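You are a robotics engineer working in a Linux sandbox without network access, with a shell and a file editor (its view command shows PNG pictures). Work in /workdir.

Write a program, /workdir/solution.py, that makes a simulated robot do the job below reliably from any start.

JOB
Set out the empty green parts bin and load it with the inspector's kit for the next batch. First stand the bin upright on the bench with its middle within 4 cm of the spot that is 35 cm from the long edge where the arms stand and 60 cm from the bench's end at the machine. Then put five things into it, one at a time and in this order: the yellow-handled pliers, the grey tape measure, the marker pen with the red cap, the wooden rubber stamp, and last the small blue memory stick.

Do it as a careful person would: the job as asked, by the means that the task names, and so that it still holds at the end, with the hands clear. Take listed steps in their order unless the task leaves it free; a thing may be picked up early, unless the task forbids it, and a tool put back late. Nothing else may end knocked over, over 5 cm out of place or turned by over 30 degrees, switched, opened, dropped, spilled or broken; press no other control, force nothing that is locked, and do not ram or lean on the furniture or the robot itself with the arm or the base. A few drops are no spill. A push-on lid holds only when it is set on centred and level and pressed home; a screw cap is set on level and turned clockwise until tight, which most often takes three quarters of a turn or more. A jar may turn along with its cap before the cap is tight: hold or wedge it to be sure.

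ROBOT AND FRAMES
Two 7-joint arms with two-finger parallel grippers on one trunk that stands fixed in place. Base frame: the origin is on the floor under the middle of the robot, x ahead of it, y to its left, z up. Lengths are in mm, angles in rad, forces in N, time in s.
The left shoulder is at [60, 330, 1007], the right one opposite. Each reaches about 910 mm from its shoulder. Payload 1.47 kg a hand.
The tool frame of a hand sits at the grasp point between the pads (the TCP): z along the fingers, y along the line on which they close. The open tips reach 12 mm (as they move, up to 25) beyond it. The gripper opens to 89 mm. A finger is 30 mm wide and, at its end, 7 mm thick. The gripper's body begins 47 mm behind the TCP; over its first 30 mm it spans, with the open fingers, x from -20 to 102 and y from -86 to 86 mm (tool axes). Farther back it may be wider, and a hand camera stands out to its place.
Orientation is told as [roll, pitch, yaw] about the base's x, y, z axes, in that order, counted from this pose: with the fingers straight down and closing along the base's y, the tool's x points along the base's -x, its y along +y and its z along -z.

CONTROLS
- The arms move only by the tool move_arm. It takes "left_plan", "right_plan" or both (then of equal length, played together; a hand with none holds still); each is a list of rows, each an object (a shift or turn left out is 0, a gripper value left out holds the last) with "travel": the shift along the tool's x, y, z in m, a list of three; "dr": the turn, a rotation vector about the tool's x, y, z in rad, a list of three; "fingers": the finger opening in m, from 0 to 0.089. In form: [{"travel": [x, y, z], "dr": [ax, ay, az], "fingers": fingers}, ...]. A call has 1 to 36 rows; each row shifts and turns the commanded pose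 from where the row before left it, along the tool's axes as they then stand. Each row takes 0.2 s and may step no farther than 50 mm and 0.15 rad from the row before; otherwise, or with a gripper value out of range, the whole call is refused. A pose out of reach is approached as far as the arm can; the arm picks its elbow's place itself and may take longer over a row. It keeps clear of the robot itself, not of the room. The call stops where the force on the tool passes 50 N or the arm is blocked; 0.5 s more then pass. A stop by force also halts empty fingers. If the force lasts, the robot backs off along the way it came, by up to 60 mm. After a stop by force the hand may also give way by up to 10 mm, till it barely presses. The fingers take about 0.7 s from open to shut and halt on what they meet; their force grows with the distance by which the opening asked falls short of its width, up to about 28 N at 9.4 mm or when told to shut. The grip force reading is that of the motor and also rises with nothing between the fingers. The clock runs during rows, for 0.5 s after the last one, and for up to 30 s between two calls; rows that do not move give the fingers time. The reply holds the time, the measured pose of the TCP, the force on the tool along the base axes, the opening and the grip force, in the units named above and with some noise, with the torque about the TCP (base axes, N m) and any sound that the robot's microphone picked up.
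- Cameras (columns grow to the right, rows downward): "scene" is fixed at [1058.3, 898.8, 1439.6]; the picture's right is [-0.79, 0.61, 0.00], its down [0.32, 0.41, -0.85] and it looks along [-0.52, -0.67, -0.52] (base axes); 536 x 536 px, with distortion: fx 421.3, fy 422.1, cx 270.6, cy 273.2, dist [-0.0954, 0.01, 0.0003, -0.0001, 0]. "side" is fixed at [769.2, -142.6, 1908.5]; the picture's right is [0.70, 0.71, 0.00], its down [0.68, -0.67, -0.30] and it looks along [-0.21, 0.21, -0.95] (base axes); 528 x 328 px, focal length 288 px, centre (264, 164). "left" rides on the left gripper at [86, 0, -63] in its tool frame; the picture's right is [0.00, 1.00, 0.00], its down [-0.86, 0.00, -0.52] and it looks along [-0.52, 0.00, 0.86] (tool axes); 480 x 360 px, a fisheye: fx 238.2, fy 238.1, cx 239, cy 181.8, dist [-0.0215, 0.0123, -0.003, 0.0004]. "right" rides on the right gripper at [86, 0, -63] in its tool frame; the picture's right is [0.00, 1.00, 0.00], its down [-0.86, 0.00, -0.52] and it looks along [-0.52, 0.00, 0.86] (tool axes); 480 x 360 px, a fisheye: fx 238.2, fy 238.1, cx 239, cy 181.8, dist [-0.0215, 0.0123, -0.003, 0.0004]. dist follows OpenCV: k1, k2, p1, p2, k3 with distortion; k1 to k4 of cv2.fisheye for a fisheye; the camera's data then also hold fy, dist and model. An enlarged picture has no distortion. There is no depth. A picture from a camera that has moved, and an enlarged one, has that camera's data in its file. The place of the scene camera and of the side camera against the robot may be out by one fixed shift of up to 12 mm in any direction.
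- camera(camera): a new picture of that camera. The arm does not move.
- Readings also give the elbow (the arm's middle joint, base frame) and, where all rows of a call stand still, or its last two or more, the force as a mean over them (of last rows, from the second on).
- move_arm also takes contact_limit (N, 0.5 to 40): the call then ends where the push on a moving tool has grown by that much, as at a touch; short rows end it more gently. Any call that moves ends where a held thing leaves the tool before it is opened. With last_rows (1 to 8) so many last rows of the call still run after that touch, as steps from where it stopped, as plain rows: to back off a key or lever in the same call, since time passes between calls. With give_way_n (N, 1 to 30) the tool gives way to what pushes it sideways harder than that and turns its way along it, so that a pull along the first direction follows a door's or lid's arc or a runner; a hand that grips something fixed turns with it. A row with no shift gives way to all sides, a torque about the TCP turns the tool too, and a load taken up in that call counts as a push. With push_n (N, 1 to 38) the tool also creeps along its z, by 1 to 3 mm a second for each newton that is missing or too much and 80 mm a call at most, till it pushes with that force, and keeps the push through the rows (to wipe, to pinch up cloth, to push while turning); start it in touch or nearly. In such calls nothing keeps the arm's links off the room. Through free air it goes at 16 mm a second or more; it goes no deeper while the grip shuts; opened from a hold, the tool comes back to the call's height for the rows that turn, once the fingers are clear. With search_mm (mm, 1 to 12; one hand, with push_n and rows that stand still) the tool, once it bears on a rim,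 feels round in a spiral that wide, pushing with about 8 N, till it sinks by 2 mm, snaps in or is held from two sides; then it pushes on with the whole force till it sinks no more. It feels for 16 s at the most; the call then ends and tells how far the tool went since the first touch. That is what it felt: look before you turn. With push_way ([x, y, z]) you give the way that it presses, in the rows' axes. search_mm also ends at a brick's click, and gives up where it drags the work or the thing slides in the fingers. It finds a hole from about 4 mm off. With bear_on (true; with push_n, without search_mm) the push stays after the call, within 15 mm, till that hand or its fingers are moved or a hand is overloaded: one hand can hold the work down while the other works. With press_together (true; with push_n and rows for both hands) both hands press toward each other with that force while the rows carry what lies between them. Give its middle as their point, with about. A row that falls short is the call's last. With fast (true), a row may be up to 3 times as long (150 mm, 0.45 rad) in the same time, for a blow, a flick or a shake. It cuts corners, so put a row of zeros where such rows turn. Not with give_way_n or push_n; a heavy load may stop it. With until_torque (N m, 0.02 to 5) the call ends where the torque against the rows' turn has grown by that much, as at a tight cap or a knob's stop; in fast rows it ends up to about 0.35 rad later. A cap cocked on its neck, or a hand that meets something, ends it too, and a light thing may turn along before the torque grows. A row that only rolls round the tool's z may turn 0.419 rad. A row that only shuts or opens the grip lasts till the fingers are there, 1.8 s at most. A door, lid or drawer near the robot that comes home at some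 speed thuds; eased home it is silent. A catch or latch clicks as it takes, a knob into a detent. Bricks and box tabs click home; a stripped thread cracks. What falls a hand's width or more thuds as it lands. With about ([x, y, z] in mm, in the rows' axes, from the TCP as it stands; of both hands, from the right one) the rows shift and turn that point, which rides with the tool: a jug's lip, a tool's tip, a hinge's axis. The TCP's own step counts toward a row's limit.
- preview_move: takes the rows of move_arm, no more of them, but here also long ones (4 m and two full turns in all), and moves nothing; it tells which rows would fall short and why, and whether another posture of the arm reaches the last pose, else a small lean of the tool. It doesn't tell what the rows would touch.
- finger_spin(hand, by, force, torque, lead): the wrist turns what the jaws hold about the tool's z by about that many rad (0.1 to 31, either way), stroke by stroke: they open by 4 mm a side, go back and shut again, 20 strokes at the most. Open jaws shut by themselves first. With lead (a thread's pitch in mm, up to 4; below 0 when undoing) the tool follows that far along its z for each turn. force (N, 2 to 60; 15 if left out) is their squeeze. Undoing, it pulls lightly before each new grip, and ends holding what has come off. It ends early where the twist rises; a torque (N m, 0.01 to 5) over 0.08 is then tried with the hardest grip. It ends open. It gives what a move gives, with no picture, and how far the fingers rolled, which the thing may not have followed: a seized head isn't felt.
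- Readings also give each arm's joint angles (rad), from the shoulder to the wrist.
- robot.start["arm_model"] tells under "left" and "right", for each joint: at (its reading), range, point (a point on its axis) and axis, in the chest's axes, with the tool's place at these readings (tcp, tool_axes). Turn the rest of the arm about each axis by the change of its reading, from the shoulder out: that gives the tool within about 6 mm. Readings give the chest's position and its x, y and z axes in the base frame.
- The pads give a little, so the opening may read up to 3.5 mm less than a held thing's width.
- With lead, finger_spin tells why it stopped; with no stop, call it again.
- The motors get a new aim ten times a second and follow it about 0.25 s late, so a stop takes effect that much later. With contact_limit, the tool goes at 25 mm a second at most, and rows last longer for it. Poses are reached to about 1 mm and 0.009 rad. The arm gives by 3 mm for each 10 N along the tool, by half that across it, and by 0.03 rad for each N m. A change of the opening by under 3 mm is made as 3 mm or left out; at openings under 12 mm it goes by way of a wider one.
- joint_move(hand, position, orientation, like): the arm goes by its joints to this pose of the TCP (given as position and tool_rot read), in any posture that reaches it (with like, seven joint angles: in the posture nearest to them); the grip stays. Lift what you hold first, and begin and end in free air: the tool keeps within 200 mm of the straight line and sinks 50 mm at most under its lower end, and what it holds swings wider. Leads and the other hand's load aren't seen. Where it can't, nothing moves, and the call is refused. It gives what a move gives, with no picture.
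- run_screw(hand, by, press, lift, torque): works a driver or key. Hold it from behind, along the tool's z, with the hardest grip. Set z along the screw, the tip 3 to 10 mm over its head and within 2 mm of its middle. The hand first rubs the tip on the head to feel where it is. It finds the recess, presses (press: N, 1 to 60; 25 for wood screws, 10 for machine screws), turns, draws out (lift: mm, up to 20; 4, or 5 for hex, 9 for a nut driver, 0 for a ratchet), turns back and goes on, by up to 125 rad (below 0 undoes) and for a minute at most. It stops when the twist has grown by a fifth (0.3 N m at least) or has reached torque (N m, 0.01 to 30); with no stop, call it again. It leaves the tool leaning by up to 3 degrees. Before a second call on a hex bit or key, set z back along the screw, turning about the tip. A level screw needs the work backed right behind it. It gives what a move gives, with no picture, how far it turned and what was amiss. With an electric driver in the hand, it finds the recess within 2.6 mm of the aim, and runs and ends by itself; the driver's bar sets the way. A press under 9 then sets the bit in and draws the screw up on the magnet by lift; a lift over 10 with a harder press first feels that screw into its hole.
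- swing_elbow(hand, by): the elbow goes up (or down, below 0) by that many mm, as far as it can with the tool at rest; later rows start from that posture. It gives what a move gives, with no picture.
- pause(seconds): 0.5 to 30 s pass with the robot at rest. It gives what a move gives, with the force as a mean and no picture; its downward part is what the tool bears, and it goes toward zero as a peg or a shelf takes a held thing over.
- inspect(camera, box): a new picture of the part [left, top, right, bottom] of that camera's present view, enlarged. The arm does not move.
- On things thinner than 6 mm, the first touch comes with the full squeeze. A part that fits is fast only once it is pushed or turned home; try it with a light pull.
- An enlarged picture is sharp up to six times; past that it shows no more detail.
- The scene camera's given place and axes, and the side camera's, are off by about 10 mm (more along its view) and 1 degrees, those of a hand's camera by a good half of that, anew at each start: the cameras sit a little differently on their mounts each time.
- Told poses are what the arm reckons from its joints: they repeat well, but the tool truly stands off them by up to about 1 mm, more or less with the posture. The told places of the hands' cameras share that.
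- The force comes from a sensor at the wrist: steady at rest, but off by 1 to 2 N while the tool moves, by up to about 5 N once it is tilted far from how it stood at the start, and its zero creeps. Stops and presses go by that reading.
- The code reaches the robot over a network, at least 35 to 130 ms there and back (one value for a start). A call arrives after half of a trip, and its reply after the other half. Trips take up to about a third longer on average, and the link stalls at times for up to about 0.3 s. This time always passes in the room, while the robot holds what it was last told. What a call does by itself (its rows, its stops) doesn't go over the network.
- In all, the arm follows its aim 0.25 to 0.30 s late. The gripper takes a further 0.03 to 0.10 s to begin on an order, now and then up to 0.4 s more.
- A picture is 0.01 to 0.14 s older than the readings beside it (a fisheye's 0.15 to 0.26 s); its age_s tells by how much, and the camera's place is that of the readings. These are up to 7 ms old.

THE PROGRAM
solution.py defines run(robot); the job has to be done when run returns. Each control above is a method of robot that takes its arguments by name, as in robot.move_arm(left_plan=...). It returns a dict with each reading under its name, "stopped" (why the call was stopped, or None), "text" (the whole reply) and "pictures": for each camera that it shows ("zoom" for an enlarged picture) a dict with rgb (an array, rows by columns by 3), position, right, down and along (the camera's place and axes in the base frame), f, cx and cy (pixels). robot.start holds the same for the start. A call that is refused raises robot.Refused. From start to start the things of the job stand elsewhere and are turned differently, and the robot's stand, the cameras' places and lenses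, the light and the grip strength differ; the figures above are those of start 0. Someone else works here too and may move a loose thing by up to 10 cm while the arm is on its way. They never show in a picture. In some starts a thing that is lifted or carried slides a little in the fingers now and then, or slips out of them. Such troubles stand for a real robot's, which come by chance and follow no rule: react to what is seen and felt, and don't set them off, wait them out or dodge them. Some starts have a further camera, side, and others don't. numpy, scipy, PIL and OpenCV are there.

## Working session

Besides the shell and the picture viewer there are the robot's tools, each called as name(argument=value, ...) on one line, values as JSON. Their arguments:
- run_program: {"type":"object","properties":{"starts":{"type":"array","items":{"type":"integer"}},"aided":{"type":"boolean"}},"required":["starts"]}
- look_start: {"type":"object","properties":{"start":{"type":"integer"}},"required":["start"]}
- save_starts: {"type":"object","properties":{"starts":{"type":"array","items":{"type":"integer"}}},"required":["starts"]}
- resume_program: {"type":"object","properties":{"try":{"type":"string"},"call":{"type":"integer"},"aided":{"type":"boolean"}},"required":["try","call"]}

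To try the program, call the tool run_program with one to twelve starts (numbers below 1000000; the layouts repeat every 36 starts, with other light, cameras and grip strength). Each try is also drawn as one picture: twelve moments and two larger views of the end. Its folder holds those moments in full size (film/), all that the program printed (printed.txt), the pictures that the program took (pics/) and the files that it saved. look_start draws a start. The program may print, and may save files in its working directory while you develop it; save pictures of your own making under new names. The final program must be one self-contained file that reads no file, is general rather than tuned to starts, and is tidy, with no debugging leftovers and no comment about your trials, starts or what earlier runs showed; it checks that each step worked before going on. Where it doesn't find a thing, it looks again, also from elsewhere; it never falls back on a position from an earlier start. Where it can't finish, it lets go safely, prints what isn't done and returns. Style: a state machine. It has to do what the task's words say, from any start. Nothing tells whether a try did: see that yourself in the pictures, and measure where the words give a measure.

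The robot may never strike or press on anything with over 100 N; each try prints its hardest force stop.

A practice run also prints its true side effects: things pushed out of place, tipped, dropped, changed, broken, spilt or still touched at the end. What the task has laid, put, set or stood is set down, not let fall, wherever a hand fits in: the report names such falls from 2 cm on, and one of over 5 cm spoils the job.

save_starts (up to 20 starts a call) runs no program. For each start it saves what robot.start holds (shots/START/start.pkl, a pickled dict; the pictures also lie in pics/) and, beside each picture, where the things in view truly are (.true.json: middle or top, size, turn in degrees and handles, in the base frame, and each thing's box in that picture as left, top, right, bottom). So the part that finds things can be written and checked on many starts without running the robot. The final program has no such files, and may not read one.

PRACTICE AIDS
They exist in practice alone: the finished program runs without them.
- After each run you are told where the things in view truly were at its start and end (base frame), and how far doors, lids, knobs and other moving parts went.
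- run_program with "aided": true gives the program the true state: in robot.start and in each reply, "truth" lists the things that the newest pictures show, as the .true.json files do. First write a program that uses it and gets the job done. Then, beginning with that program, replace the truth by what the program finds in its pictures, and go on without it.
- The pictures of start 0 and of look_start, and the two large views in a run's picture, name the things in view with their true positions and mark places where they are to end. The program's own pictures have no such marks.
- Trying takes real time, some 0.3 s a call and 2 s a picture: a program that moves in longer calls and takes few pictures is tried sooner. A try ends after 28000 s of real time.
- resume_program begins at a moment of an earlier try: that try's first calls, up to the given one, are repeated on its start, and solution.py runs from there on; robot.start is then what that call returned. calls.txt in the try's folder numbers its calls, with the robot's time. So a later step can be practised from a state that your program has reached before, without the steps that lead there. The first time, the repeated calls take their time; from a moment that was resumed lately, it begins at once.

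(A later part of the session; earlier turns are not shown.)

```bash
cd /workdir/dev; cat src/20_vision.py src/25_world.py src/22_survey.py
```

```text
# ---------------------------------------------------------------- pictures

# Each colour's range of hue, in degrees, and its least saturation.
HUES = {"red": (-14, 13, 0.3), "wood": (14, 34.5, 0.28), "yellow": (34.5, 65, 0.3),
        "green": (85, 155, 0.17), "blue": (203, 242, 0.3)}
WARMTH = np.float32([1.0, -0.5, -0.5])
CLEAR_CHROMA = 36.0  # a colour this far from grey counts even where glare makes it pale
WIDEST_ANGLE = 1.05  # off a fisheye's axis


def nudge(change):
    """The pose that shifts by the first three numbers and turns by the last three."""
    return pose(Rotation.from_rotvec(change[3:]).as_matrix(), change[:3])


def grown(mask, pixels):
    kernel = cv2.getStructuringElement(cv2.MORPH_ELLIPSE, (2 * pixels + 1, 2 * pixels + 1))
    return cv2.dilate(mask.astype(np.uint8), kernel) > 0


def filled(mask, convex):
    """The patches without their holes, and if they should be convex, without their notches."""
    canvas = np.zeros(mask.shape, np.uint8)
    for contour in cv2.findContours(mask, cv2.RETR_EXTERNAL, cv2.CHAIN_APPROX_SIMPLE)[0]:
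        hull = cv2.convexHull(contour)
        notched = convex and cv2.contourArea(hull) < 4 * cv2.contourArea(contour)
        cv2.fillPoly(canvas, [hull if notched else contour], 1)
    return canvas > 0


def sample(image, pixels, outside=0.0):
    return map_coordinates(image, np.moveaxis(pixels, -1, 0)[::-1], output=float, order=1, cval=outside)


def colour_cast(pictures):
    """A camera's tint, from the bright pixels, which are mostly of the grey bench."""
    pixels = np.vstack([picture["rgb"][::4, ::4].reshape(-1, 3) for picture in pictures]).astype(np.float32)
    pixels = pixels[(pixels.mean(1) > np.median(pixels)) & (pixels.max(1) < 250)]
    return np.median(pixels / pixels.mean(1, keepdims=True), 0)


class View:
    """A picture of a hand's fisheye camera, sorted into colours."""

    def __init__(self, side, picture, tool, opening, cast):
        axes = np.column_stack([picture[axis] for axis in ("right", "down", "along")])
        self.side = side
        self.camera = self.told_camera = pose(axes, picture["position"])
        self.focal, self.middle = np.array([picture["f"], picture["fy"]]), np.array([picture["cx"], picture["cy"]])
        self.lens = np.append(picture["dist"][::-1], 1)
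        rgb = np.minimum(picture["rgb"] / cast, 255 / cast.max()).astype(np.float32)
        hsv = cv2.cvtColor(cv2.GaussianBlur(rgb, (0, 0), 0.6), cv2.COLOR_RGB2HSV)
        self.hue, self.saturation, self.brightness = (hsv[..., 0] + 60) % 360 - 60, hsv[..., 1], hsv[..., 2]
        self.warmth = cv2.GaussianBlur(rgb @ WARMTH, (0, 0), 1.0) / (self.brightness + 8)
        self.grid = np.moveaxis(np.indices(self.hue.shape)[::-1], 0, -1)
        fingers = self.drawn([place(tool, part) for part in hand_parts(float(round(opening)))[:6]])
        self.blind = grown(fingers, 12) | (self.off_axis(self.grid) > WIDEST_ANGLE) | self.behind_palm(tool)
        self.shade = self.brightness / self.background()
        self.logs = np.log(cv2.GaussianBlur(rgb, (0, 0), 0.6) + 8)
        self.off_bench = np.zeros_like(self.blind)
        self.masks, self.edges = {}, {}

    def bound_by(self, bench):
        """Note what lies beyond the bench, where the floor is as dark as the tape."""
        self.off_bench = ~bench.holds(self.on_level(self.grid, bench.top), 5)
        self.masks, self.edges = {}, {}

    @property
    def eye(self):
        return self.camera[:3, 3]

    def remounted(self, mounts):
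        """The same view with the camera's told place corrected."""
        view = copy(self)
        view.camera = self.told_camera @ nudge(mounts[self.side])
        return view

    def pixels(self, points):
        local = (points - self.eye) @ self.camera[:3, :3]
        radius = np.hypot(local[..., 0], local[..., 1]) + 1e-9
        angle = np.arctan2(radius, local[..., 2])
        bent = angle * np.polyval(self.lens, np.minimum(angle, 1.4) ** 2)
        return self.middle + self.focal * local[..., :2] * (bent / radius)[..., None]

    def pixel_size(self, points):
        return np.linalg.norm(points - self.eye, axis=-1) / self.focal[0]

    def off_axis(self, pixels):
        angles = np.linspace(0, 1.4, 100)
        bent = np.linalg.norm((pixels - self.middle) / self.focal, axis=-1)
        return np.interp(bent, angles * np.polyval(self.lens, angles ** 2), angles)

    def on_level(self, pixels, height):
        """Where the pixels' rays meet a level plane; far away for those that don't."""
        angle, around = self.off_axis(pixels), heading((pixels - self.middle) / self.focal)
        rays = (level(around) * np.sin(angle)[..., None] + Z * np.cos(angle)[..., None]) @ self.camera[:3, :3].T
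        return self.eye + rays * ((height - self.eye[2]) / np.minimum(rays[..., 2:], -1e-3))

    def at(self, image, points):
        """What an image of this view holds for a grid of points; NaN where they aren't in sight."""
        image = np.where(self.blind, np.nan, image).astype(np.float32)
        return cv2.remap(image, self.pixels(points).astype(np.float32), None, cv2.INTER_LINEAR, borderValue=np.nan)

    def drawn(self, parts):
        canvas = np.zeros(self.hue.shape, np.uint8)
        for part in parts:
            cv2.fillConvexPoly(canvas, cv2.convexHull((8 * self.pixels(part)).astype(np.int32)), 1, shift=3)
        return canvas.view(bool)

    def behind_palm(self, tool):
        return self.grid[..., 1] > self.pixels(place(tool, PALM_EDGE))[:, 1].min() - 12

    def background(self):
        """The brightness of the grey background, carried on behind what is dark or coloured."""
        small = np.s_[::6, ::6]
        brightness, grey = self.brightness[small], (~self.blind & (self.saturation < 0.07))[small]
        estimate = np.percentile(brightness, 70)
        for _ in range(4):
            weight = (grey & (brightness > 0.72 * estimate)).astype(np.float32) + 1e-6
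            estimate = cv2.GaussianBlur(brightness * weight, (0, 0), 5) / cv2.GaussianBlur(weight, (0, 0), 5)
        return cv2.resize(estimate, self.hue.shape[::-1]) + 1

    def mask(self, colour):
        """The patches of a colour. The tape's dark grey differs from a shadow by being a little warm."""
        if colour not in self.masks:
            if colour == "dark":
                found = ((self.shade - 12 * self.warmth < 0.35) & (self.shade < 0.8)
                         & (self.saturation < 0.28) & ~self.mask_of_hue("green") & ~self.blind & ~self.off_bench)
            else:
                found = self.mask_of_hue(colour)
            self.masks[colour] = filled(cv2.medianBlur(found.astype(np.uint8), 3), colour in ("dark", "blue"))
        return self.masks[colour]

    def mask_of_hue(self, colour):
        first, last, least = HUES[colour]
        chroma = self.saturation * self.brightness
        return (first < self.hue) & (self.hue < last) & (chroma > np.clip(least * self.brightness, 6, CLEAR_CHROMA))

    def edge_distance(self, colour, points):
        """How far the points appear from the edge of a colour's patches: below 0 inside."""
        if colour not in self.edges:
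            mask = self.mask(colour)
            inside, outside = (cv2.distanceTransform(m.astype(np.uint8), cv2.DIST_L2, 5) for m in (mask, ~mask))
            self.edges[colour] = np.where(mask, 0.5 - inside, outside - 0.5).clip(-200, 200)
        pixels = np.clip(self.pixels(points), 0, self.grid[-1, -1])
        return sample(self.edges[colour], pixels) * self.pixel_size(points)

    def hiding(self, thing, others):
        """The pixels in which the hand or other things hide this one."""
        line = thing.centre - self.eye

        def in_front(part):
            along = (part - self.eye) @ unit(line)
            return along[(((part - self.eye) ** 2).sum(1) - along ** 2).argmin()] < np.linalg.norm(line) - 12

        parts = [part for other in others for part in other.solid if thing.name == BIN or in_front(part)]
        return self.blind | grown(self.drawn(parts) | self.off_bench & (thing.name == TAPE), 2)


# ---------------------------------------------------------------- fitting shapes to pictures

def rim(part, eye, step):
    """Points, in their order, on the outline of a convex part as it is seen from the eye."""
    offsets = part - eye
    ahead = unit(offsets[(offsets ** 2).sum(1).argmin()])
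    flat = offsets @ np.linalg.svd(ahead[None])[2][1:].T / np.maximum(offsets @ ahead, 1)[:, None]
    order = cv2.convexHull(flat.astype(np.float32), returnPoints=False)[:, 0]
    corners = part[np.append(order, order[0])]
    way = np.append(0, np.cumsum(np.linalg.norm(np.diff(corners, axis=0), axis=1)))
    return np.column_stack([np.interp(np.arange(0, way[-1], step), way, values) for values in corners.T])


@dataclass
class Sighting:
    """A thing in a supposed pose, held against one view."""
    thing: Thing
    view: View
    hidden: np.ndarray

    def edge_points(self):
        """Points, in the thing's frame, that should lie on the visible edge of its colour."""
        form = self.thing.form
        rims = [rim(part, self.view.eye, form.length / 50) for part in self.thing.parts]
        flat = [self.view.pixels(points) for points in rims]
        corner, size = np.vstack(flat).min(0), np.ptp(np.vstack(flat), axis=0).max()
        flat = [(pixels - corner) * 290 / size + 5 for pixels in flat]
        canvas = np.zeros((300, 300), np.uint8)
        for pixels in flat:
            cv2.fillPoly(canvas, [pixels.round().astype(np.int32)], 1)
        points, pixels = np.vstack(rims[:len(form.coloured)]), np.vstack(flat[:len(form.coloured)])
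        inner = sample(cv2.erode(canvas, None, iterations=2), pixels) > 0.5
        unseen = sample(self.hidden, self.view.pixels(points), outside=1.0) > 0
        return place(np.linalg.inv(self.thing.pose), points[~inner & ~unseen])

    def misses(self, points):
        return self.view.edge_distance(COLOUR[self.thing.name], place(self.thing.pose, points))

    def patches(self):
        """Round the thing: where its colour should show, where it does, the pixels, and the share in sight."""
        parts = [place(self.thing.pose, part) for part in self.thing.form.coloured]
        flat = [self.view.pixels(part) for part in parts]
        share = 1 - np.mean([sample(self.hidden, pixels, outside=1.0).mean() for pixels in flat])
        pixels = np.vstack(flat)
        margin = 0.2 * np.ptp(pixels, axis=0).max() + 2
        (left, top), (right, bottom) = (np.maximum(corner, 0).astype(int)
                                        for corner in (pixels.min(0) - margin, pixels.max(0) + margin))
        box = np.s_[top:bottom, left:right]
        drawn, seen = self.view.drawn(parts)[box], ~self.hidden[box]
        return drawn & seen, self.view.mask(COLOUR[self.thing.name])[box] & seen, self.view.grid[box], share

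    def overlap(self):
        """How well the shape and the colour's patches agree, from 0 to 1, and the share in sight."""
        expected, found, _, share = self.patches()
        return (expected & found).sum() / max((expected | found).sum(), 1), share

    def agreement(self):
        """The same, but it also counts how closely the edges meet."""
        overlap, share = self.overlap()
        misses = self.misses(self.edge_points())
        closeness = 1 / (1 + (misses / (1.5 + self.view.pixel_size(self.thing.centre))) ** 2)
        return (overlap + closeness.sum() / max(len(misses), 1)) / 2, share


def agreement(sightings):
    """How well the views bear a thing out, from 0 to 1; little of it in sight counts against it."""
    values, shares = np.array([sighting.agreement() for sighting in sightings]).T
    return values @ shares ** 2 / max((shares ** 2).sum(), 0.4)


def adjust(arrange, spreads):
    """The changes, each within about its spread, for which the sightings that `arrange` gives fit best."""
    spreads = np.array(spreads, float)
    changes, identity = np.zeros(len(spreads)), np.eye(len(spreads))
    for softness in (12, 8, 5, 3, 2, 2, 2):
        edges = [sighting.edge_points() for sighting in arrange(changes * spreads)]
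        misses, *stepped = [np.concatenate([sighting.misses(points) for sighting, points in zip(arrange(trial * spreads), edges)])
                            for trial in (changes, *(changes + 0.02 * identity))]
        slopes = (np.array(stepped) - misses) / 0.02
        weighted = slopes / (softness ** 2 + misses ** 2)
        changes = changes - np.linalg.solve(weighted @ slopes.T + identity, weighted @ misses + changes)
    return changes * spreads


def shifted(thing, x, y, yaw, z=0.0):
    return thing.at(pose(turn(Z, yaw) @ thing.pose[:3, :3], thing.centre + (x, y, z)))


def sightings_of(thing, views, others):
    """Its sightings in the views that show some of it."""
    sightings = [Sighting(thing, view, view.hiding(thing, others)) for view in views]
    return [sighting for sighting in sightings if sighting.overlap()[1] > 0.15]


def fitted(thing, views, others):
    """How well the thing fits the views at the best place nearby on its support, and the thing there."""
    sightings = sightings_of(thing, views, others)
    if not sightings:
        return 0.0, thing

    def arrange(changes):
        moved = shifted(thing, *changes)
        return [replace(sighting, thing=moved) for sighting in sightings]

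    best = arrange(adjust(arrange, (25, 25, 0.4)))
    return agreement(best), best[0].thing


def guesses(name, view, bench, others):
    """Rough poses in which the thing would explain patches of its colour on the bench."""
    form = FORMS[name][0]
    height = bench.top + np.ptp(form.points[:, 2]) / 2
    _, _, stats, middles = cv2.connectedComponentsWithStats((view.mask(COLOUR[name]) & ~view.blind).astype(np.uint8))
    pixels, middles = stats[1:, cv2.CC_STAT_AREA], middles[1:]
    places = view.on_level(middles, height)
    areas = pixels * view.pixel_size(places) ** 2 / form.length ** 2
    likely = np.flatnonzero(bench.in_reach(places) & (areas > 0.005) & (areas < 2))
    likely = likely[np.argsort(-areas[likely])][:6]
    groups = {(i,) for i in likely[:4]}
    groups |= {tuple(likely[np.linalg.norm(places[likely] - places[i], axis=1) < form.length]) for i in likely}
    found = []
    for group in map(list, groups):
        middle = np.average(middles[group], 0, pixels[group])
        support = bench.support(name, view.on_level(middle, height), others)
        target = view.on_level(middle, height + support - bench.top)
        hidden = view.hiding(Thing(form, pose(position=target)), others)
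        for variant, yaw in product(FORMS[name], np.arange(0, 2 * np.pi, np.pi / 10)):
            sighting = Sighting(Thing(variant, variant.resting(*target[:2], yaw, support)), view, hidden)
            expected, _, grid, _ = sighting.patches()
            if expected.any():
                x, y, _ = target - view.on_level(grid[expected].mean(0), target[2])
                sighting.thing = shifted(sighting.thing, x, y, 0)
                overlap, share = sighting.overlap()
                found.append((overlap * min(2 * share, 1), sighting.thing))
    return found


def find(name, views, bench, others, believed=None):
    """The ways in which the thing may lie on the bench, each with how well it fits the views; the best first."""
    pool = sorted((guess for view in views for guess in guesses(name, view, bench, others)), key=lambda guess: -guess[0])
    tried = []
    for _, thing in pool:
        alike = [other for other in tried if np.linalg.norm(other.centre - thing.centre) < 0.3 * thing.form.length]
        if len(tried) < 14 and len(alike) < 7 and not any(
                other.form is thing.form and abs(wrap(other.yaw - thing.yaw)) < 0.5 for other in alike):
            tried.append(thing)
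    results = [fitted(thing, views, others) for thing in tried + [believed] if thing]

    def favour(thing):
        return 0.05 * bool(believed and thing.matches(believed, 15, 0.3)) - 0.02 * (thing.form is not FORMS[name][0])

    results = [(score + favour(thing), thing) for score, thing in results if bench.in_reach(thing.centre)]
    return sorted(results, key=lambda result: -result[0])
# ---------------------------------------------------------------- what is known of the bench

COMFORTABLE_BIN, FARTHEST_BIN = 820.0, 850.0  # from the loading arm's shoulder
SPOT_LEEWAY = 28.0  # how much of the spot's tolerance may be spent on bringing the bin into reach
BIN_ASKEW = -0.1  # from facing the loading arm's shoulder


@dataclass
class Bench:
    top: float
    corner: np.ndarray  # where the arms' edge meets the machine's end
    yaw: float

    def to_base(self, from_edge, from_end):
        return self.corner + vector(from_edge, from_end, 0) @ turn(Z, self.yaw).T

    @property
    def spot(self):
        return self.to_base(SPOT_FROM_EDGE, SPOT_FROM_END)

    @property
    def rest_zone(self):
        """The bounds in x and y of the strip along the arms' edge where things may be rested."""
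        return list(zip(self.to_base(40, 150)[:2], self.to_base(330, 900)[:2]))

    def room(self, points):
        """How far each set of points keeps from the bench's edges."""
        return ((points - self.corner) @ turn(Z, self.yaw))[..., :2].min((-1, -2))

    def holds(self, points, margin=0.0):
        return self.room(points[..., None, :]) > margin

    def in_reach(self, points):
        """Whether the points lie over the part of the bench that the arms work on."""
        nearest = np.min([distance_from(side, points) for side in SHOULDER], 0)
        return self.holds(points) & (nearest < 1000) & (points[..., 1] < SHOULDER["left"][1] + 250)

    def support(self, name, point, others):
        """The height at which a thing comes to rest under a point: on the top, or in the bin."""
        return self.top + any(other.encloses(point) for other in others) * (BIN_WALL + HEAP.get(name, 0))

    @property
    def machine(self):
        return place(pose(turn(Z, self.yaw), self.corner), block((-600, 1200), (-500, 0), (0, 1200), 2000.0))


@dataclass
class World:
    """The bench and the things as last seen."""
    bench: Bench = None
    things: dict = field(default_factory=dict)
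    loader: str = None  # the arm that loads the bin
    loaded: set = field(default_factory=set)
    doubted: set = field(default_factory=set)  # things that may no longer be where they were seen
    fallen: set = field(default_factory=set)  # things that have slipped, and not been set down since
    clutter: list = field(default_factory=list)  # outlines of what else stands on the bench
    shunned: list = field(default_factory=list)  # tool poses on the way to which the hand met something

    def in_bin(self, name):
        return name in self.loaded

    def over_bin(self, point):
        return any(thing.encloses(point) for thing in self.things.values())

    def update(self, thing):
        """Note where a thing is; what lies in the bin goes along with it."""
        if thing.name == BIN and BIN in self.things:
            shift = thing.pose @ np.linalg.inv(self.things[BIN].pose)
            self.things.update({name: self.things[name].at(shift @ self.things[name].pose)
                                for name in self.loaded})
        elif thing.name != BIN:
            self.loaded = self.loaded | {thing.name} if self.over_bin(thing.centre) else self.loaded - {thing.name}
        self.things[thing.name] = thing

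    def choose_loader(self):
        """The arm that loads the bin: one that reaches well into it, and then the one nearer to the kit."""
        def cost(side):
            too_far = max(distance_from(side, self.bench.spot) - SPOT_LEEWAY - FARTHEST_BIN, 0)
            return 200 * too_far + max(distance_from(side, self.things[name].centre) for name in KIT)

        self.loader = min(SHOULDER, key=cost)

    def bin_target(self):
        """The bin on its spot, with its low front to the loading arm."""
        yaw = heading(self.bench.spot - SHOULDER[self.loader])
        nearer = np.clip(distance_from(self.loader, self.bench.spot) - COMFORTABLE_BIN, 0, SPOT_LEEWAY)
        x, y, _ = self.bench.spot - nearer * level(yaw)
        form = FORMS[BIN][0]
        return Thing(form, form.resting(x, y, yaw + BIN_ASKEW, self.bench.top))

    def with_bin_placed(self):
        """A copy in which the bin stands on its spot and the other things where they are."""
        later = replace(self, things=dict(self.things))
        later.update(self.bin_target())
        return later

    def riding_with(self, name):
        """A thing and what is carried along with it."""
        return [name] + [other for other in KIT if name == BIN and self.in_bin(other)]

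    def others(self, *names):
        return [thing for name, thing in self.things.items() if name not in names]

    def obstacles(self, without=(), extra=()):
        parts = [part for thing in self.others(*without) for part in thing.solid]
        return Obstacles([*parts, *extra, *self.clutter, self.bench.machine])
# ---------------------------------------------------------------- measuring the bench

MOUNT_SPREAD = (5.0, 5.0, 5.0, 0.01, 0.01, 0.01)  # how far a hand's camera may sit from its told place
GREYNESS, GREENNESS = np.float32([[1 / 3, 1 / 3, 1 / 3], [-0.5, 1.0, -0.5]])
STEP_REACH = 4  # grid points to each side of an edge


def bench_height(views):
    """The height of the level plane on which the views show the same detail."""
    greys = [view.logs @ GREYNESS for view in views]
    details = [np.clip(cv2.GaussianBlur(grey, (0, 0), 1.5) - cv2.GaussianBlur(grey, (0, 0), 6), -0.2, 0.2)
               for grey in greys]

    def accord(height):
        grid = vector(np.arange(400, 950, 7)[:, None], np.arange(-600, 400, 7), height)
        seen = np.nan_to_num([view.at(detail, grid) for view, detail in zip(views, details)])
        return (seen.sum(0) ** 2).sum() / (seen ** 2).sum()

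    return max(np.arange(600.0, 860.0, 5.0), key=accord)


def steps(views, grid, weights, most):
    """How a mix of the colours' logarithms changes along the rows of a grid, in each view that shows it."""
    seen = np.array([view.at(view.logs @ weights, grid) for view in views])
    return np.ma.masked_invalid(seen[..., 2 * STEP_REACH:] - seen[..., :-2 * STEP_REACH]).clip(-most, most)


def bench_at(views, top):
    """The bench with a top of this height, or None if its edges don't show.

    Its long edge is a step from the dark floor to the bright top; its end is one to the greenish machine.
    """
    xs, ys = np.arange(250.0, 750.0, 2.0), np.arange(-450.0, 450.0, 10.0)
    brighter = steps(views, vector(xs, ys[:, None], top), GREYNESS, 1.0).mean(0).filled(0)
    edge = xs[STEP_REACH + gaussian_filter1d(brighter, 2).argmax(1)]
    slope, offset = theilslopes(edge, ys, method="joint")[:2]
    on_edge = np.abs(edge - offset - slope * ys) < 10
    if on_edge.mean() < 0.4:
        return None
    slope, offset = np.polyfit(ys[on_edge], edge[on_edge], 1)
    frame = pose(turn(Z, -np.arctan(slope)), (offset, 0, top))
    ys = np.arange(-200.0, -900.0, -2.0)
    grid = place(frame, vector(np.arange(30, 450, 8)[:, None], ys, 0))
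    greener = np.ma.median(steps(views, grid, GREENNESS, 0.03), 1).mean(0).filled(0)
    other_shade = np.abs(np.ma.median(steps(views, grid, GREYNESS, 0.1), 1)).mean(0).filled(0)
    strength = gaussian_filter1d(greener * np.sqrt(other_shade), 2)
    if strength.max() < 0.0007:
        return None
    return Bench(top, place(frame, vector([0], ys[STEP_REACH + strength.argmax()], 0))[0], heading(frame[:3, 0]))


def calibrate(views, things):
    """Corrections of each hand's camera and of the bench's height, with which all views agree on the things."""
    sightings = [(index, sighting) for index, thing in enumerate(things)
                 for sighting in sightings_of(thing, views, things[:index] + things[index + 1:])]

    def mounts(changes):
        return dict(zip(SHOULDER, changes[1:13].reshape(2, 6)))

    def arrange(changes):
        moved = [shifted(thing, *change, changes[0]) for thing, change in zip(things, changes[13:].reshape(-1, 3))]
        remounted = {view: view.remounted(mounts(changes)) for view in views}
        return [Sighting(moved[index], remounted[sighting.view], sighting.hidden) for index, sighting in sightings]

    changes = adjust(arrange, (20.0,) + 2 * MOUNT_SPREAD + len(things) * (25.0, 25.0, 0.4))
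    return mounts(changes), changes[0]


def clutter(views, bench, things):
    """Outlines, tile by tile, of what else stands on the bench: where all views show something other than its grey."""
    cells = bench.to_base(np.arange(20, 700, 10)[:, None], np.arange(20, 1300, 10))
    heights = np.arange(10, 170, 15)
    shown = []
    for view in views:
        known = grown(view.drawn([part for thing in things for part in thing.parts]), 4)
        other = np.where(known, np.nan, grown((view.shade < 0.5) | (view.saturation > 0.25), 1))
        shown.append([view.at(other, cells + height * Z) for height in heights])
    seen, taken = np.isfinite(shown).sum(0), np.nansum(shown, 0)
    standing = np.cumprod((seen >= 3) & (taken > 0.8 * seen), 0).sum(0) * bench.in_reach(cells)
    tops = (cells + heights[standing - 1, None] * Z)[standing > 1]
    tiles = np.unique(tops[:, :2] // 50, axis=0, return_inverse=True)[1]
    return [np.vstack([tops[tiles == tile] + (x, y, 0) for x, y in product((-8, 8), repeat=2)]) for tile in set(tiles)]
```

```bash
cd /workdir/dev; cat src/30_planner.py
```

```text
# ---------------------------------------------------------------- planning

EASY, BARRED = 9.0, 100.0  # costs up to which a pick has room to spare, and from which a thing can't be done
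DETOUR = 8.0  # the cost that is worth a rest on the way
SPARE = 9.0  # margin for the errors of a forecast
RELEASE_GAP = 6.0  # opening beyond a thing's width
HOVER = 100.0


@dataclass(frozen=True)
class Seat:
    """How a thing is held and where it goes in the bin, so that the hand and the whole kit fit in."""
    facings: tuple
    slide: float
    tilt: float
    where: tuple  # x, y, askew, pitch, roll, lift in the bin
    leeway: tuple


SEATS = {
    PLIERS: Seat((0,), -3, 0.77, (18.5, 5, -0.58, 0.04, 0.49, 0), (15, 8, 0.15, 0.1, 0.1, 0)),
    TAPE: Seat((0, np.pi), -2, 0.58, (-67, -26.5, -0.7, 0, 0, 0), (15, 12, 0.3, 0.02, 0.02, 0)),
    PEN: Seat((0, np.pi), -22, 0.55, (23, 16, 0.6, 0, -0.29, 14), (25, 15, 0.4, 0.2, 0.2, 14)),
    STAMP: Seat((1.7, 4.82), 0, 0.47, (-68, 24, 1.0, 0, 0, 0), (18, 15, 0.4, 0.03, 0.03, 0)),
    STICK: Seat((0, np.pi), -5, 0.55, (2, 15, 0.55, 0, 0.1, 22), (30, 18, 0.4, 0.3, 0.3, 18)),
}
WHOLE_BIN = [(-95, 60), (-55, 55), (-1.3, 1.3), (-0.3, 0.45), (-0.45, 0.45), (0, 45)]


@dataclass
class Carry:
    """One pick and put."""
    thing: Thing
    side: str
    grip: Grip
    hold: np.ndarray  # the thing's pose in the tool frame
    end: np.ndarray  # the thing's pose when it is let go
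    cost: float
    final: bool  # False for a rest on the way

    @property
    def pick(self):
        return gripped(self.thing.pose, self.grip) @ np.linalg.inv(self.hold)

    @property
    def put(self):
        return self.end @ np.linalg.inv(self.hold)

    @property
    def into_bin(self):
        return self.final and self.thing.name != BIN

    @property
    def end_form(self):
        """The form in which the thing is left: as it was found, unless it is stood up."""
        form = self.thing.form
        return form if self.end[2, :3] @ form.rotation[2] > 0.99 else self.thing.upright


def cheapest(carries):
    return min((carry for carry in carries if carry and carry.cost < BARRED), key=lambda carry: carry.cost, default=None)


def feasible(carries):
    """The carries that can be made, or else the one that comes nearest."""
    return [carry for carry in carries if carry.cost < BARRED] or [min(carries, key=lambda carry: carry.cost)]


def shortfall(value, least, ample):
    """The cost of a margin: none when ample, barred when under the least."""
    short = np.maximum((ample - value) / (ample - least), 0)
    return np.where(short > 1, BARRED + 10 * short, 4 * short ** 2)


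def minimise(cost, bounds, rounds=12, count=80):
    """A repeatable search that samples ever closer round its best samples."""
    random = np.random.default_rng(0)
    low, high = np.array(bounds, float).T
    samples = np.vstack([(low + high) / 2, random.uniform(low, high, (4 * count, len(low)))])
    values = cost(*samples.T)
    for _ in range(rounds):
        best = np.argsort(values)[:12]
        samples, values = samples[best], values[best]
        spread = 0.6 * samples.std(0) + 0.015 * (high - low)
        fresh = samples[random.integers(len(best), size=count)] + random.normal(size=(count, len(low))) * spread
        fresh = np.clip(fresh, low, high)
        samples, values = np.vstack([samples, fresh]), np.concatenate([values, cost(*fresh.T)])
    return samples[values.argmin()], values.min()


def approach_opening(grip):
    return min(grip.width + grip.gap, FULL_OPEN)


def release_opening(grip):
    return grip.width + RELEASE_GAP


def open_hand(grip, hold, poses):
    """The points of the hand, open round a thing at these poses."""
    return place(poses @ np.linalg.inv(hold), hand_points(approach_opening(grip)))


def gripped(resting, grip):
    """A thing's pose once the fingers have closed on it."""
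    return pose(turn(Z, grip.twist) @ resting[:3, :3], resting[:3, 3])


def holds(form, grip, facing, slide, tilt):
    """A resting thing's pose in the tool frame, for a hand with this facing that leans by `tilt` along it."""
    resting = form.resting(0, 0, 0, 0)
    top = place(resting, form.points)[:, 2].max()
    facing = facing + heading(form.rotation @ np.array(grip.axis)) + np.pi / 2
    rotation = turn(Z, facing) @ FINGERS_DOWN @ turn(Y, tilt)
    sine, cosine = np.sin(tilt)[..., None], np.cos(tilt)[..., None]
    tip_height = grip.low + PAD_HALF * np.abs(sine)
    across, back = (a.ravel() for a in np.meshgrid(np.linspace(-1, 1, 17) * PAD_HALF, np.linspace(0, PAD_LENGTH, 21)))
    touching = tip_height + across * sine + back * cosine < top
    lead = ((across * cosine - back * sine) * touching).sum(-1) / touching.sum(-1)
    point = place(resting, np.array([grip.point], float))[0] * (1, 1, 0)
    tip = point + level(facing) * (slide - lead)[..., None] + Z * tip_height
    return np.linalg.inv(pose(rotation, tip - tip_depth(grip.width) * rotation[..., 2])) @ resting


class Planner:
    """Chooses carries for one thing among the others, bar the `ignored`; `spare` adds to the hand's margins."""

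    def __init__(self, world, name, spare=0.0, ignored=()):
        self.world, self.thing, self.bench, self.spare = world, world.things[name], world.bench, spare
        self.left_out = [other for each in (name, *ignored) for other in world.riding_with(each)]
        self.others = world.obstacles(self.left_out)
        self.upright = self.thing.upright

    def onward(self):
        """The carry to the goal, or else one to a rest from which that can be made."""
        arrivals = self.arrivals()
        direct = cheapest(self.direct(arrival) for arrival in arrivals)
        if direct and direct.cost < min(arrival.cost for arrival in arrivals) + DETOUR:
            return direct
        return cheapest([direct, self.to_rest(arrivals)])

    def aside(self, wanted=None):
        """A carry that rests the thing out of the way of the bin, and of the hand in a `wanted` carry."""
        arrivals = Planner(self.world.with_bin_placed(), self.thing.name).arrivals()
        hand = hand_parts(approach_opening(wanted.grip)) if wanted else []
        return self.to_rest(arrivals, [place(wanted.pick, part) for part in hand])

    def afresh(self):
        """A carry that takes the thing up and sets it down in the same place."""
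        return cheapest(self.in_place(side, grip, bounds) for side, grip, bounds in self.choices(self.thing.form)
                        if not grip.twist)

    def easily_picked(self):
        return any(self.in_place(*choice).cost < EASY for choice in self.choices(self.thing.form))

    # ---- costs

    def arm_cost(self, side, tools):
        lean, spin = lean_and_spin(side, tools)
        reach = np.minimum(reach_left(side, tools), reach_left(side, raised(tools, HOVER)) + 4)
        wrist = wrist_of(side, tools)
        forearm = wrist[..., None, :] + unit(SHOULDER[side] - wrist)[..., None, :] * np.arange(0, 200, 40)[:, None]
        room = np.minimum(self.others.clearance(forearm, 100.0), wrist[..., 2] - self.bench.top) - WRIST_RADIUS
        shunned = sum(25 * np.exp(-((tools - tool)[..., :3, :] ** 2 / (0.1, 0.1, 0.1, 150)).sum((-1, -2)))
                      for tool in self.world.shunned)
        return (shortfall(reach, -1, 7) + shortfall(SPIN_LIMIT - np.abs(spin), 0, 1.3) + shortfall(room, 5, 30)
                + 0.8 * (lean ** 2).sum(-1) + shunned)

    def lean_cost(self, grip, hand):
        """The cost of a hand that leans so far that it comes near to the bench."""
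        heights, body = hand[..., 2] - self.bench.top, hand_points(approach_opening(grip))[:, 2] < -35
        return shortfall(heights[..., body].min(-1), 4, 14) + shortfall(heights.min(-1), -1, 0)

    def bench_cost(self, side, grip, hold, poses, others=None):
        """The cost of taking or leaving the thing at these poses on the bench."""
        hand, tools = open_hand(grip, hold, poses), poses @ np.linalg.inv(hold)
        straight = np.clip((LEAST_BEND + 0.05 - wrist_bend(side, tools)) / 0.2, 0, 2)
        return (self.arm_cost(side, tools) + self.lean_cost(grip, hand) + DETOUR * straight ** 2
                + shortfall((others or self.others).clearance(hand) - self.spare, 8, 20))

    def grip_cost(self, grip, hold, slide):
        """The cost of a hold as such: off the grip's middle, or with the hand too near the thing."""
        resting = self.thing.form.resting(0, 0, 0, 0)
        gap = Obstacles(self.thing.at(resting).solid).clearance(open_hand(grip, hold, gripped(resting, grip)))
        return shortfall(gap, 1, 5) + 1.5 * (slide / max(grip.slide, 1)) ** 2 + grip.risk

    def pick_cost(self, side, grip, hold, slide):
        return self.bench_cost(side, grip, hold, gripped(self.thing.pose, grip)) + self.grip_cost(grip, hold, slide)

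    # ---- carries

    def grips(self, form):
        """With less margin, the fingers also open less."""
        return [replace(grip, gap=grip.gap + min(self.spare, 0)) for grip in form.grips]

    def choices(self, form):
        """Each arm, grip and facing, with the bounds of facing, slide and tilt."""
        for side, grip, facing in product(SHOULDER, self.grips(form), (0, np.pi)):
            swivel = np.pi / 2 if grip.round else 0
            yield side, grip, [(facing - swivel, facing + swivel), (-grip.slide, grip.slide), (-0.9, 1.1)]

    def best_hold(self, form, side, grip, bounds, cost, end, final=False):
        """The carry to `end` in the hold within the bounds for which `cost(hold, slide)` is least."""
        best, value = minimise(lambda facing, slide, tilt: cost(holds(form, grip, facing, slide, tilt), slide), bounds, 4, 30)
        return Carry(self.thing, side, grip, holds(form, grip, *best), end, value, final)

    def in_place(self, side, grip, bounds):
        """The best way to grip the thing and leave it where it is."""
        return self.best_hold(self.thing.form, side, grip, bounds, partial(self.pick_cost, side, grip), self.thing.pose)

    def righting(self, side, grip, bounds):
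        """The best hold for standing a toppled thing up, wherever that is done."""
        lying, standing = (form.resting(0, 0, 0, self.bench.top) for form in (self.thing.form, self.upright))

        def cost(hold, slide):
            leaning = sum(self.lean_cost(grip, open_hand(grip, hold, each)) for each in (lying, standing))
            return leaning + self.grip_cost(grip, hold, slide)

        return self.best_hold(self.thing.form, side, grip, bounds, cost, standing)

    def arrivals(self):
        """The ways to set the thing down at its goal, leaving aside how it gets into the hand."""
        if self.thing.name == BIN:
            found = [self.to_spot(*choice) for choice in self.choices(self.upright)]
        else:
            seat, grip = SEATS[self.thing.name], self.grips(self.upright)[0]
            found = [self.to_seat(grip, holds(self.upright, grip, facing, seat.slide, seat.tilt))
                     for facing in seat.facings]
        return feasible(found)

    def direct(self, arrival):
        """The arrival as a whole carry from where the thing is."""
        if self.thing.form is not self.upright:
            return None
        cost = arrival.cost + self.bench_cost(arrival.side, arrival.grip, arrival.hold, self.thing.pose)
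        return replace(arrival, cost=float(cost))

    def to_spot(self, side, grip, bounds):
        target = self.world.bin_target()
        crowding = shortfall(self.others.clearance(target.points), 3, 15)

        def cost(hold, slide):
            return self.bench_cost(side, grip, hold, target.pose) + self.grip_cost(grip, hold, slide) + crowding

        return self.best_hold(self.upright, side, grip, bounds, cost, target.pose, final=True)

    def seat_poses(self, grip, hold, x, y, askew, pitch, roll, lift):
        """The thing in the bin, lowered till it or the hand is `lift` over the floor, and its gap from there."""
        bin_ = self.world.things[BIN]
        facing = heading(self.upright.rotation @ hold[0, :3])
        rotation = turn(Z, bin_.yaw + askew) @ turn(Y, pitch) @ turn(X, roll) @ turn(Z, -facing) @ self.upright.rotation
        poses = pose(rotation, vector(x, y, 0) @ bin_.pose[:3, :3].T + bin_.centre)
        lowest = place(poses, self.upright.points)[..., 2].min(-1)
        tips = place(poses @ np.linalg.inv(hold), hand_points(release_opening(grip)))[..., 2].min(-1)
        return raised(poses, self.bench.top + BIN_WALL + lift - np.minimum(lowest, tips)), np.maximum(lowest - tips, 0)

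    def to_seat(self, grip, hold):
        """The best place in the bin for the thing in this hold."""
        side, seat, bin_ = self.world.loader, SEATS[self.thing.name], self.world.things[BIN]
        walls, contents = Obstacles(banked_walls(bin_)), self.world.obstacles(without=(self.thing.name, BIN))
        stands = self.thing.name in STANDING
        lying_height = self.upright.resting(0, 0, 0, self.bench.top + BIN_WALL)[2, 3]
        nominal, leeway = np.array(seat.where), np.array(seat.leeway)

        def cost(*where):
            pitch, roll, lift = where[3:]
            poses, gap = self.seat_poses(grip, hold, *where)
            tools = poses @ np.linalg.inv(hold)
            hand, load = place(tools, hand_points(release_opening(grip))), place(poses, self.upright.points)
            inside = (BIN_FOOT - BIN_WALL - np.abs(place(np.linalg.inv(bin_.pose), load)[..., :2])).min((-1, -2))
            fall = poses[..., 2, 3] - lying_height - lift
            return (self.arm_cost(side, tools) + shortfall(walls.clearance(hand), 0, 11) + shortfall(inside, 1, 8)
                    + shortfall(contents.clearance(hand), *((0, 10) if stands else (-4, 1)))
                    + shortfall(contents.clearance(load), *((0, 8) if stands else (-4, 0)))
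                    + shortfall(-gap, -14, -3) + np.maximum(fall - 12, 0) ** 2 / 25 + lift * (0.8 if stands else 0.15)
                    + (pitch ** 2 + roll ** 2) * (100 if stands else 2)
                    + np.hypot(where[0] - nominal[0], 2 * (where[1] - nominal[1])) / 15)

        best, value = minimise(cost, list(zip(nominal - leeway, nominal + leeway)))
        if value > 25:
            best, value = min((best, value), minimise(cost, WHOLE_BIN, 16, 200), key=lambda found: found[1])
        return Carry(self.thing, side, grip, hold, self.seat_poses(grip, hold, *best)[0], value, True)

    def to_rest(self, arrivals, reserved=()):
        """The next carry toward resting the thing upright and shut, ready for one of the arrivals."""
        form = self.thing.form
        if form.ajar:
            return cheapest(self.in_place(*choice) for choice in self.choices(form))
        carry = self.to_free_place(self.upright, arrivals, reserved)
        if carry or form is self.upright:
            return carry
        return self.to_free_place(form, feasible([self.righting(*choice) for choice in self.choices(form)]), reserved)

    def to_free_place(self, form, sequels, reserved):
        """The best carry to a free place on the bench, in this form, from which one of the sequels can follow."""
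        target = self.world.bin_target().parts if self.thing.name != BIN else []
        planned = self.world.obstacles(self.left_out, [*target, *reserved])
        (near, far), (first, last) = self.bench.rest_zone
        found = []
        for side, grip, bounds in self.choices(self.thing.form):
            if self.in_place(side, grip, bounds).cost >= BARRED:
                continue

            def cost(facing, slide, tilt, x, y, yaw):
                hold = holds(self.thing.form, grip, facing, slide, tilt)
                poses = form.resting(x, y, yaw, self.bench.top)
                load = place(poses, form.points)
                then = np.min([sequel.cost + self.bench_cost(sequel.side, sequel.grip, sequel.hold, poses, planned)
                               for sequel in sequels], 0)
                way = np.hypot(x - self.thing.centre[0], y - self.thing.centre[1])
                return (self.pick_cost(side, grip, hold, slide) + self.bench_cost(side, grip, hold, poses)
                        + shortfall(planned.clearance(load, 70.0), 15, 65) + shortfall(self.bench.room(load), 15, 45)
                        + np.minimum(then, 40 + then / 20) + way / 200)

            best, value = minimise(cost, bounds + [(near, far), (first, last), (-np.pi, np.pi)])
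            found.append(Carry(self.thing, side, grip, holds(self.thing.form, grip, *best[:3]),
                               form.resting(*best[3:], self.bench.top), value, False))
        return cheapest(found)


def banked_walls(bin_):
    """The bin's walls, the side walls made thick to the outside so that a search is led inward."""
    bank = block((-BIN_HALF[0], BIN_HALF[0]), (BIN_HALF[1] - BIN_WALL, 300), (0, BIN_HEIGHT / 2), 300.0)
    return bin_.solid + [place(bin_.pose, bank), place(bin_.pose, mirrored(bank))]


def gap_between(thing, other):
    return Obstacles(other.parts).clearance(thing.points, 200.0)


def in_the_bins_way(world, name):
    """Whether a thing lies on the bin's spot, or so near that it would be hard to pick up later."""
    later = world.with_bin_placed()
    gap = gap_between(world.things[name], later.things[BIN])
    return gap < 25 or (gap < 150 and not Planner(later, name, SPARE).easily_picked())


def make_way_for(plan, world, name):
    """The carry that `plan` gives, or else one that moves a neighbour out of its way; with less margin if need be."""
    gaps = {other.name: gap_between(world.things[name], other) for other in world.others(name, *world.loaded)}
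    neighbours = sorted((other for other in gaps if gaps[other] < 200), key=lambda other: (other == BIN, gaps[other]))

    def attempts():
        yield plan(Planner(world, name))
        for spare in (-SPARE / 2, -SPARE):
            yield plan(Planner(world, name, spare))
            for count, other in enumerate(neighbours, 1):
                wanted = plan(Planner(world, name, ignored=neighbours[:count]))
                carry = wanted and (Planner(world, other).aside(wanted) or Planner(world, other, spare).aside(wanted))
                if carry and (carry.thing.form.ajar or not close(carry.end, carry.thing.pose, 25, 0.3)):
                    yield carry

    return next(filter(None, attempts()), None)


def leans_on_bin(world, name):
    """Whether a thing that has fallen reaches over the bin's wall from outside."""
    return name in world.fallen and not world.in_bin(name) and world.things[BIN].encloses(world.things[name].points, 6)


def choose_carry(world, name):
    """The next carry toward getting a thing to its goal, or None; what is in the bin's way is moved first."""
    if world.in_bin(name):
        return Planner(world, name, -SPARE).afresh()
    if any(leans_on_bin(world, other) for other in KIT):
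        return make_way_for(Planner.aside, world, BIN)
    for other in KIT:
        if name == BIN and not world.in_bin(other) and in_the_bins_way(world, other):
            carry = make_way_for(Planner.aside, world, other)
            if carry:
                return carry
    return make_way_for(Planner.onward, world, name)
```

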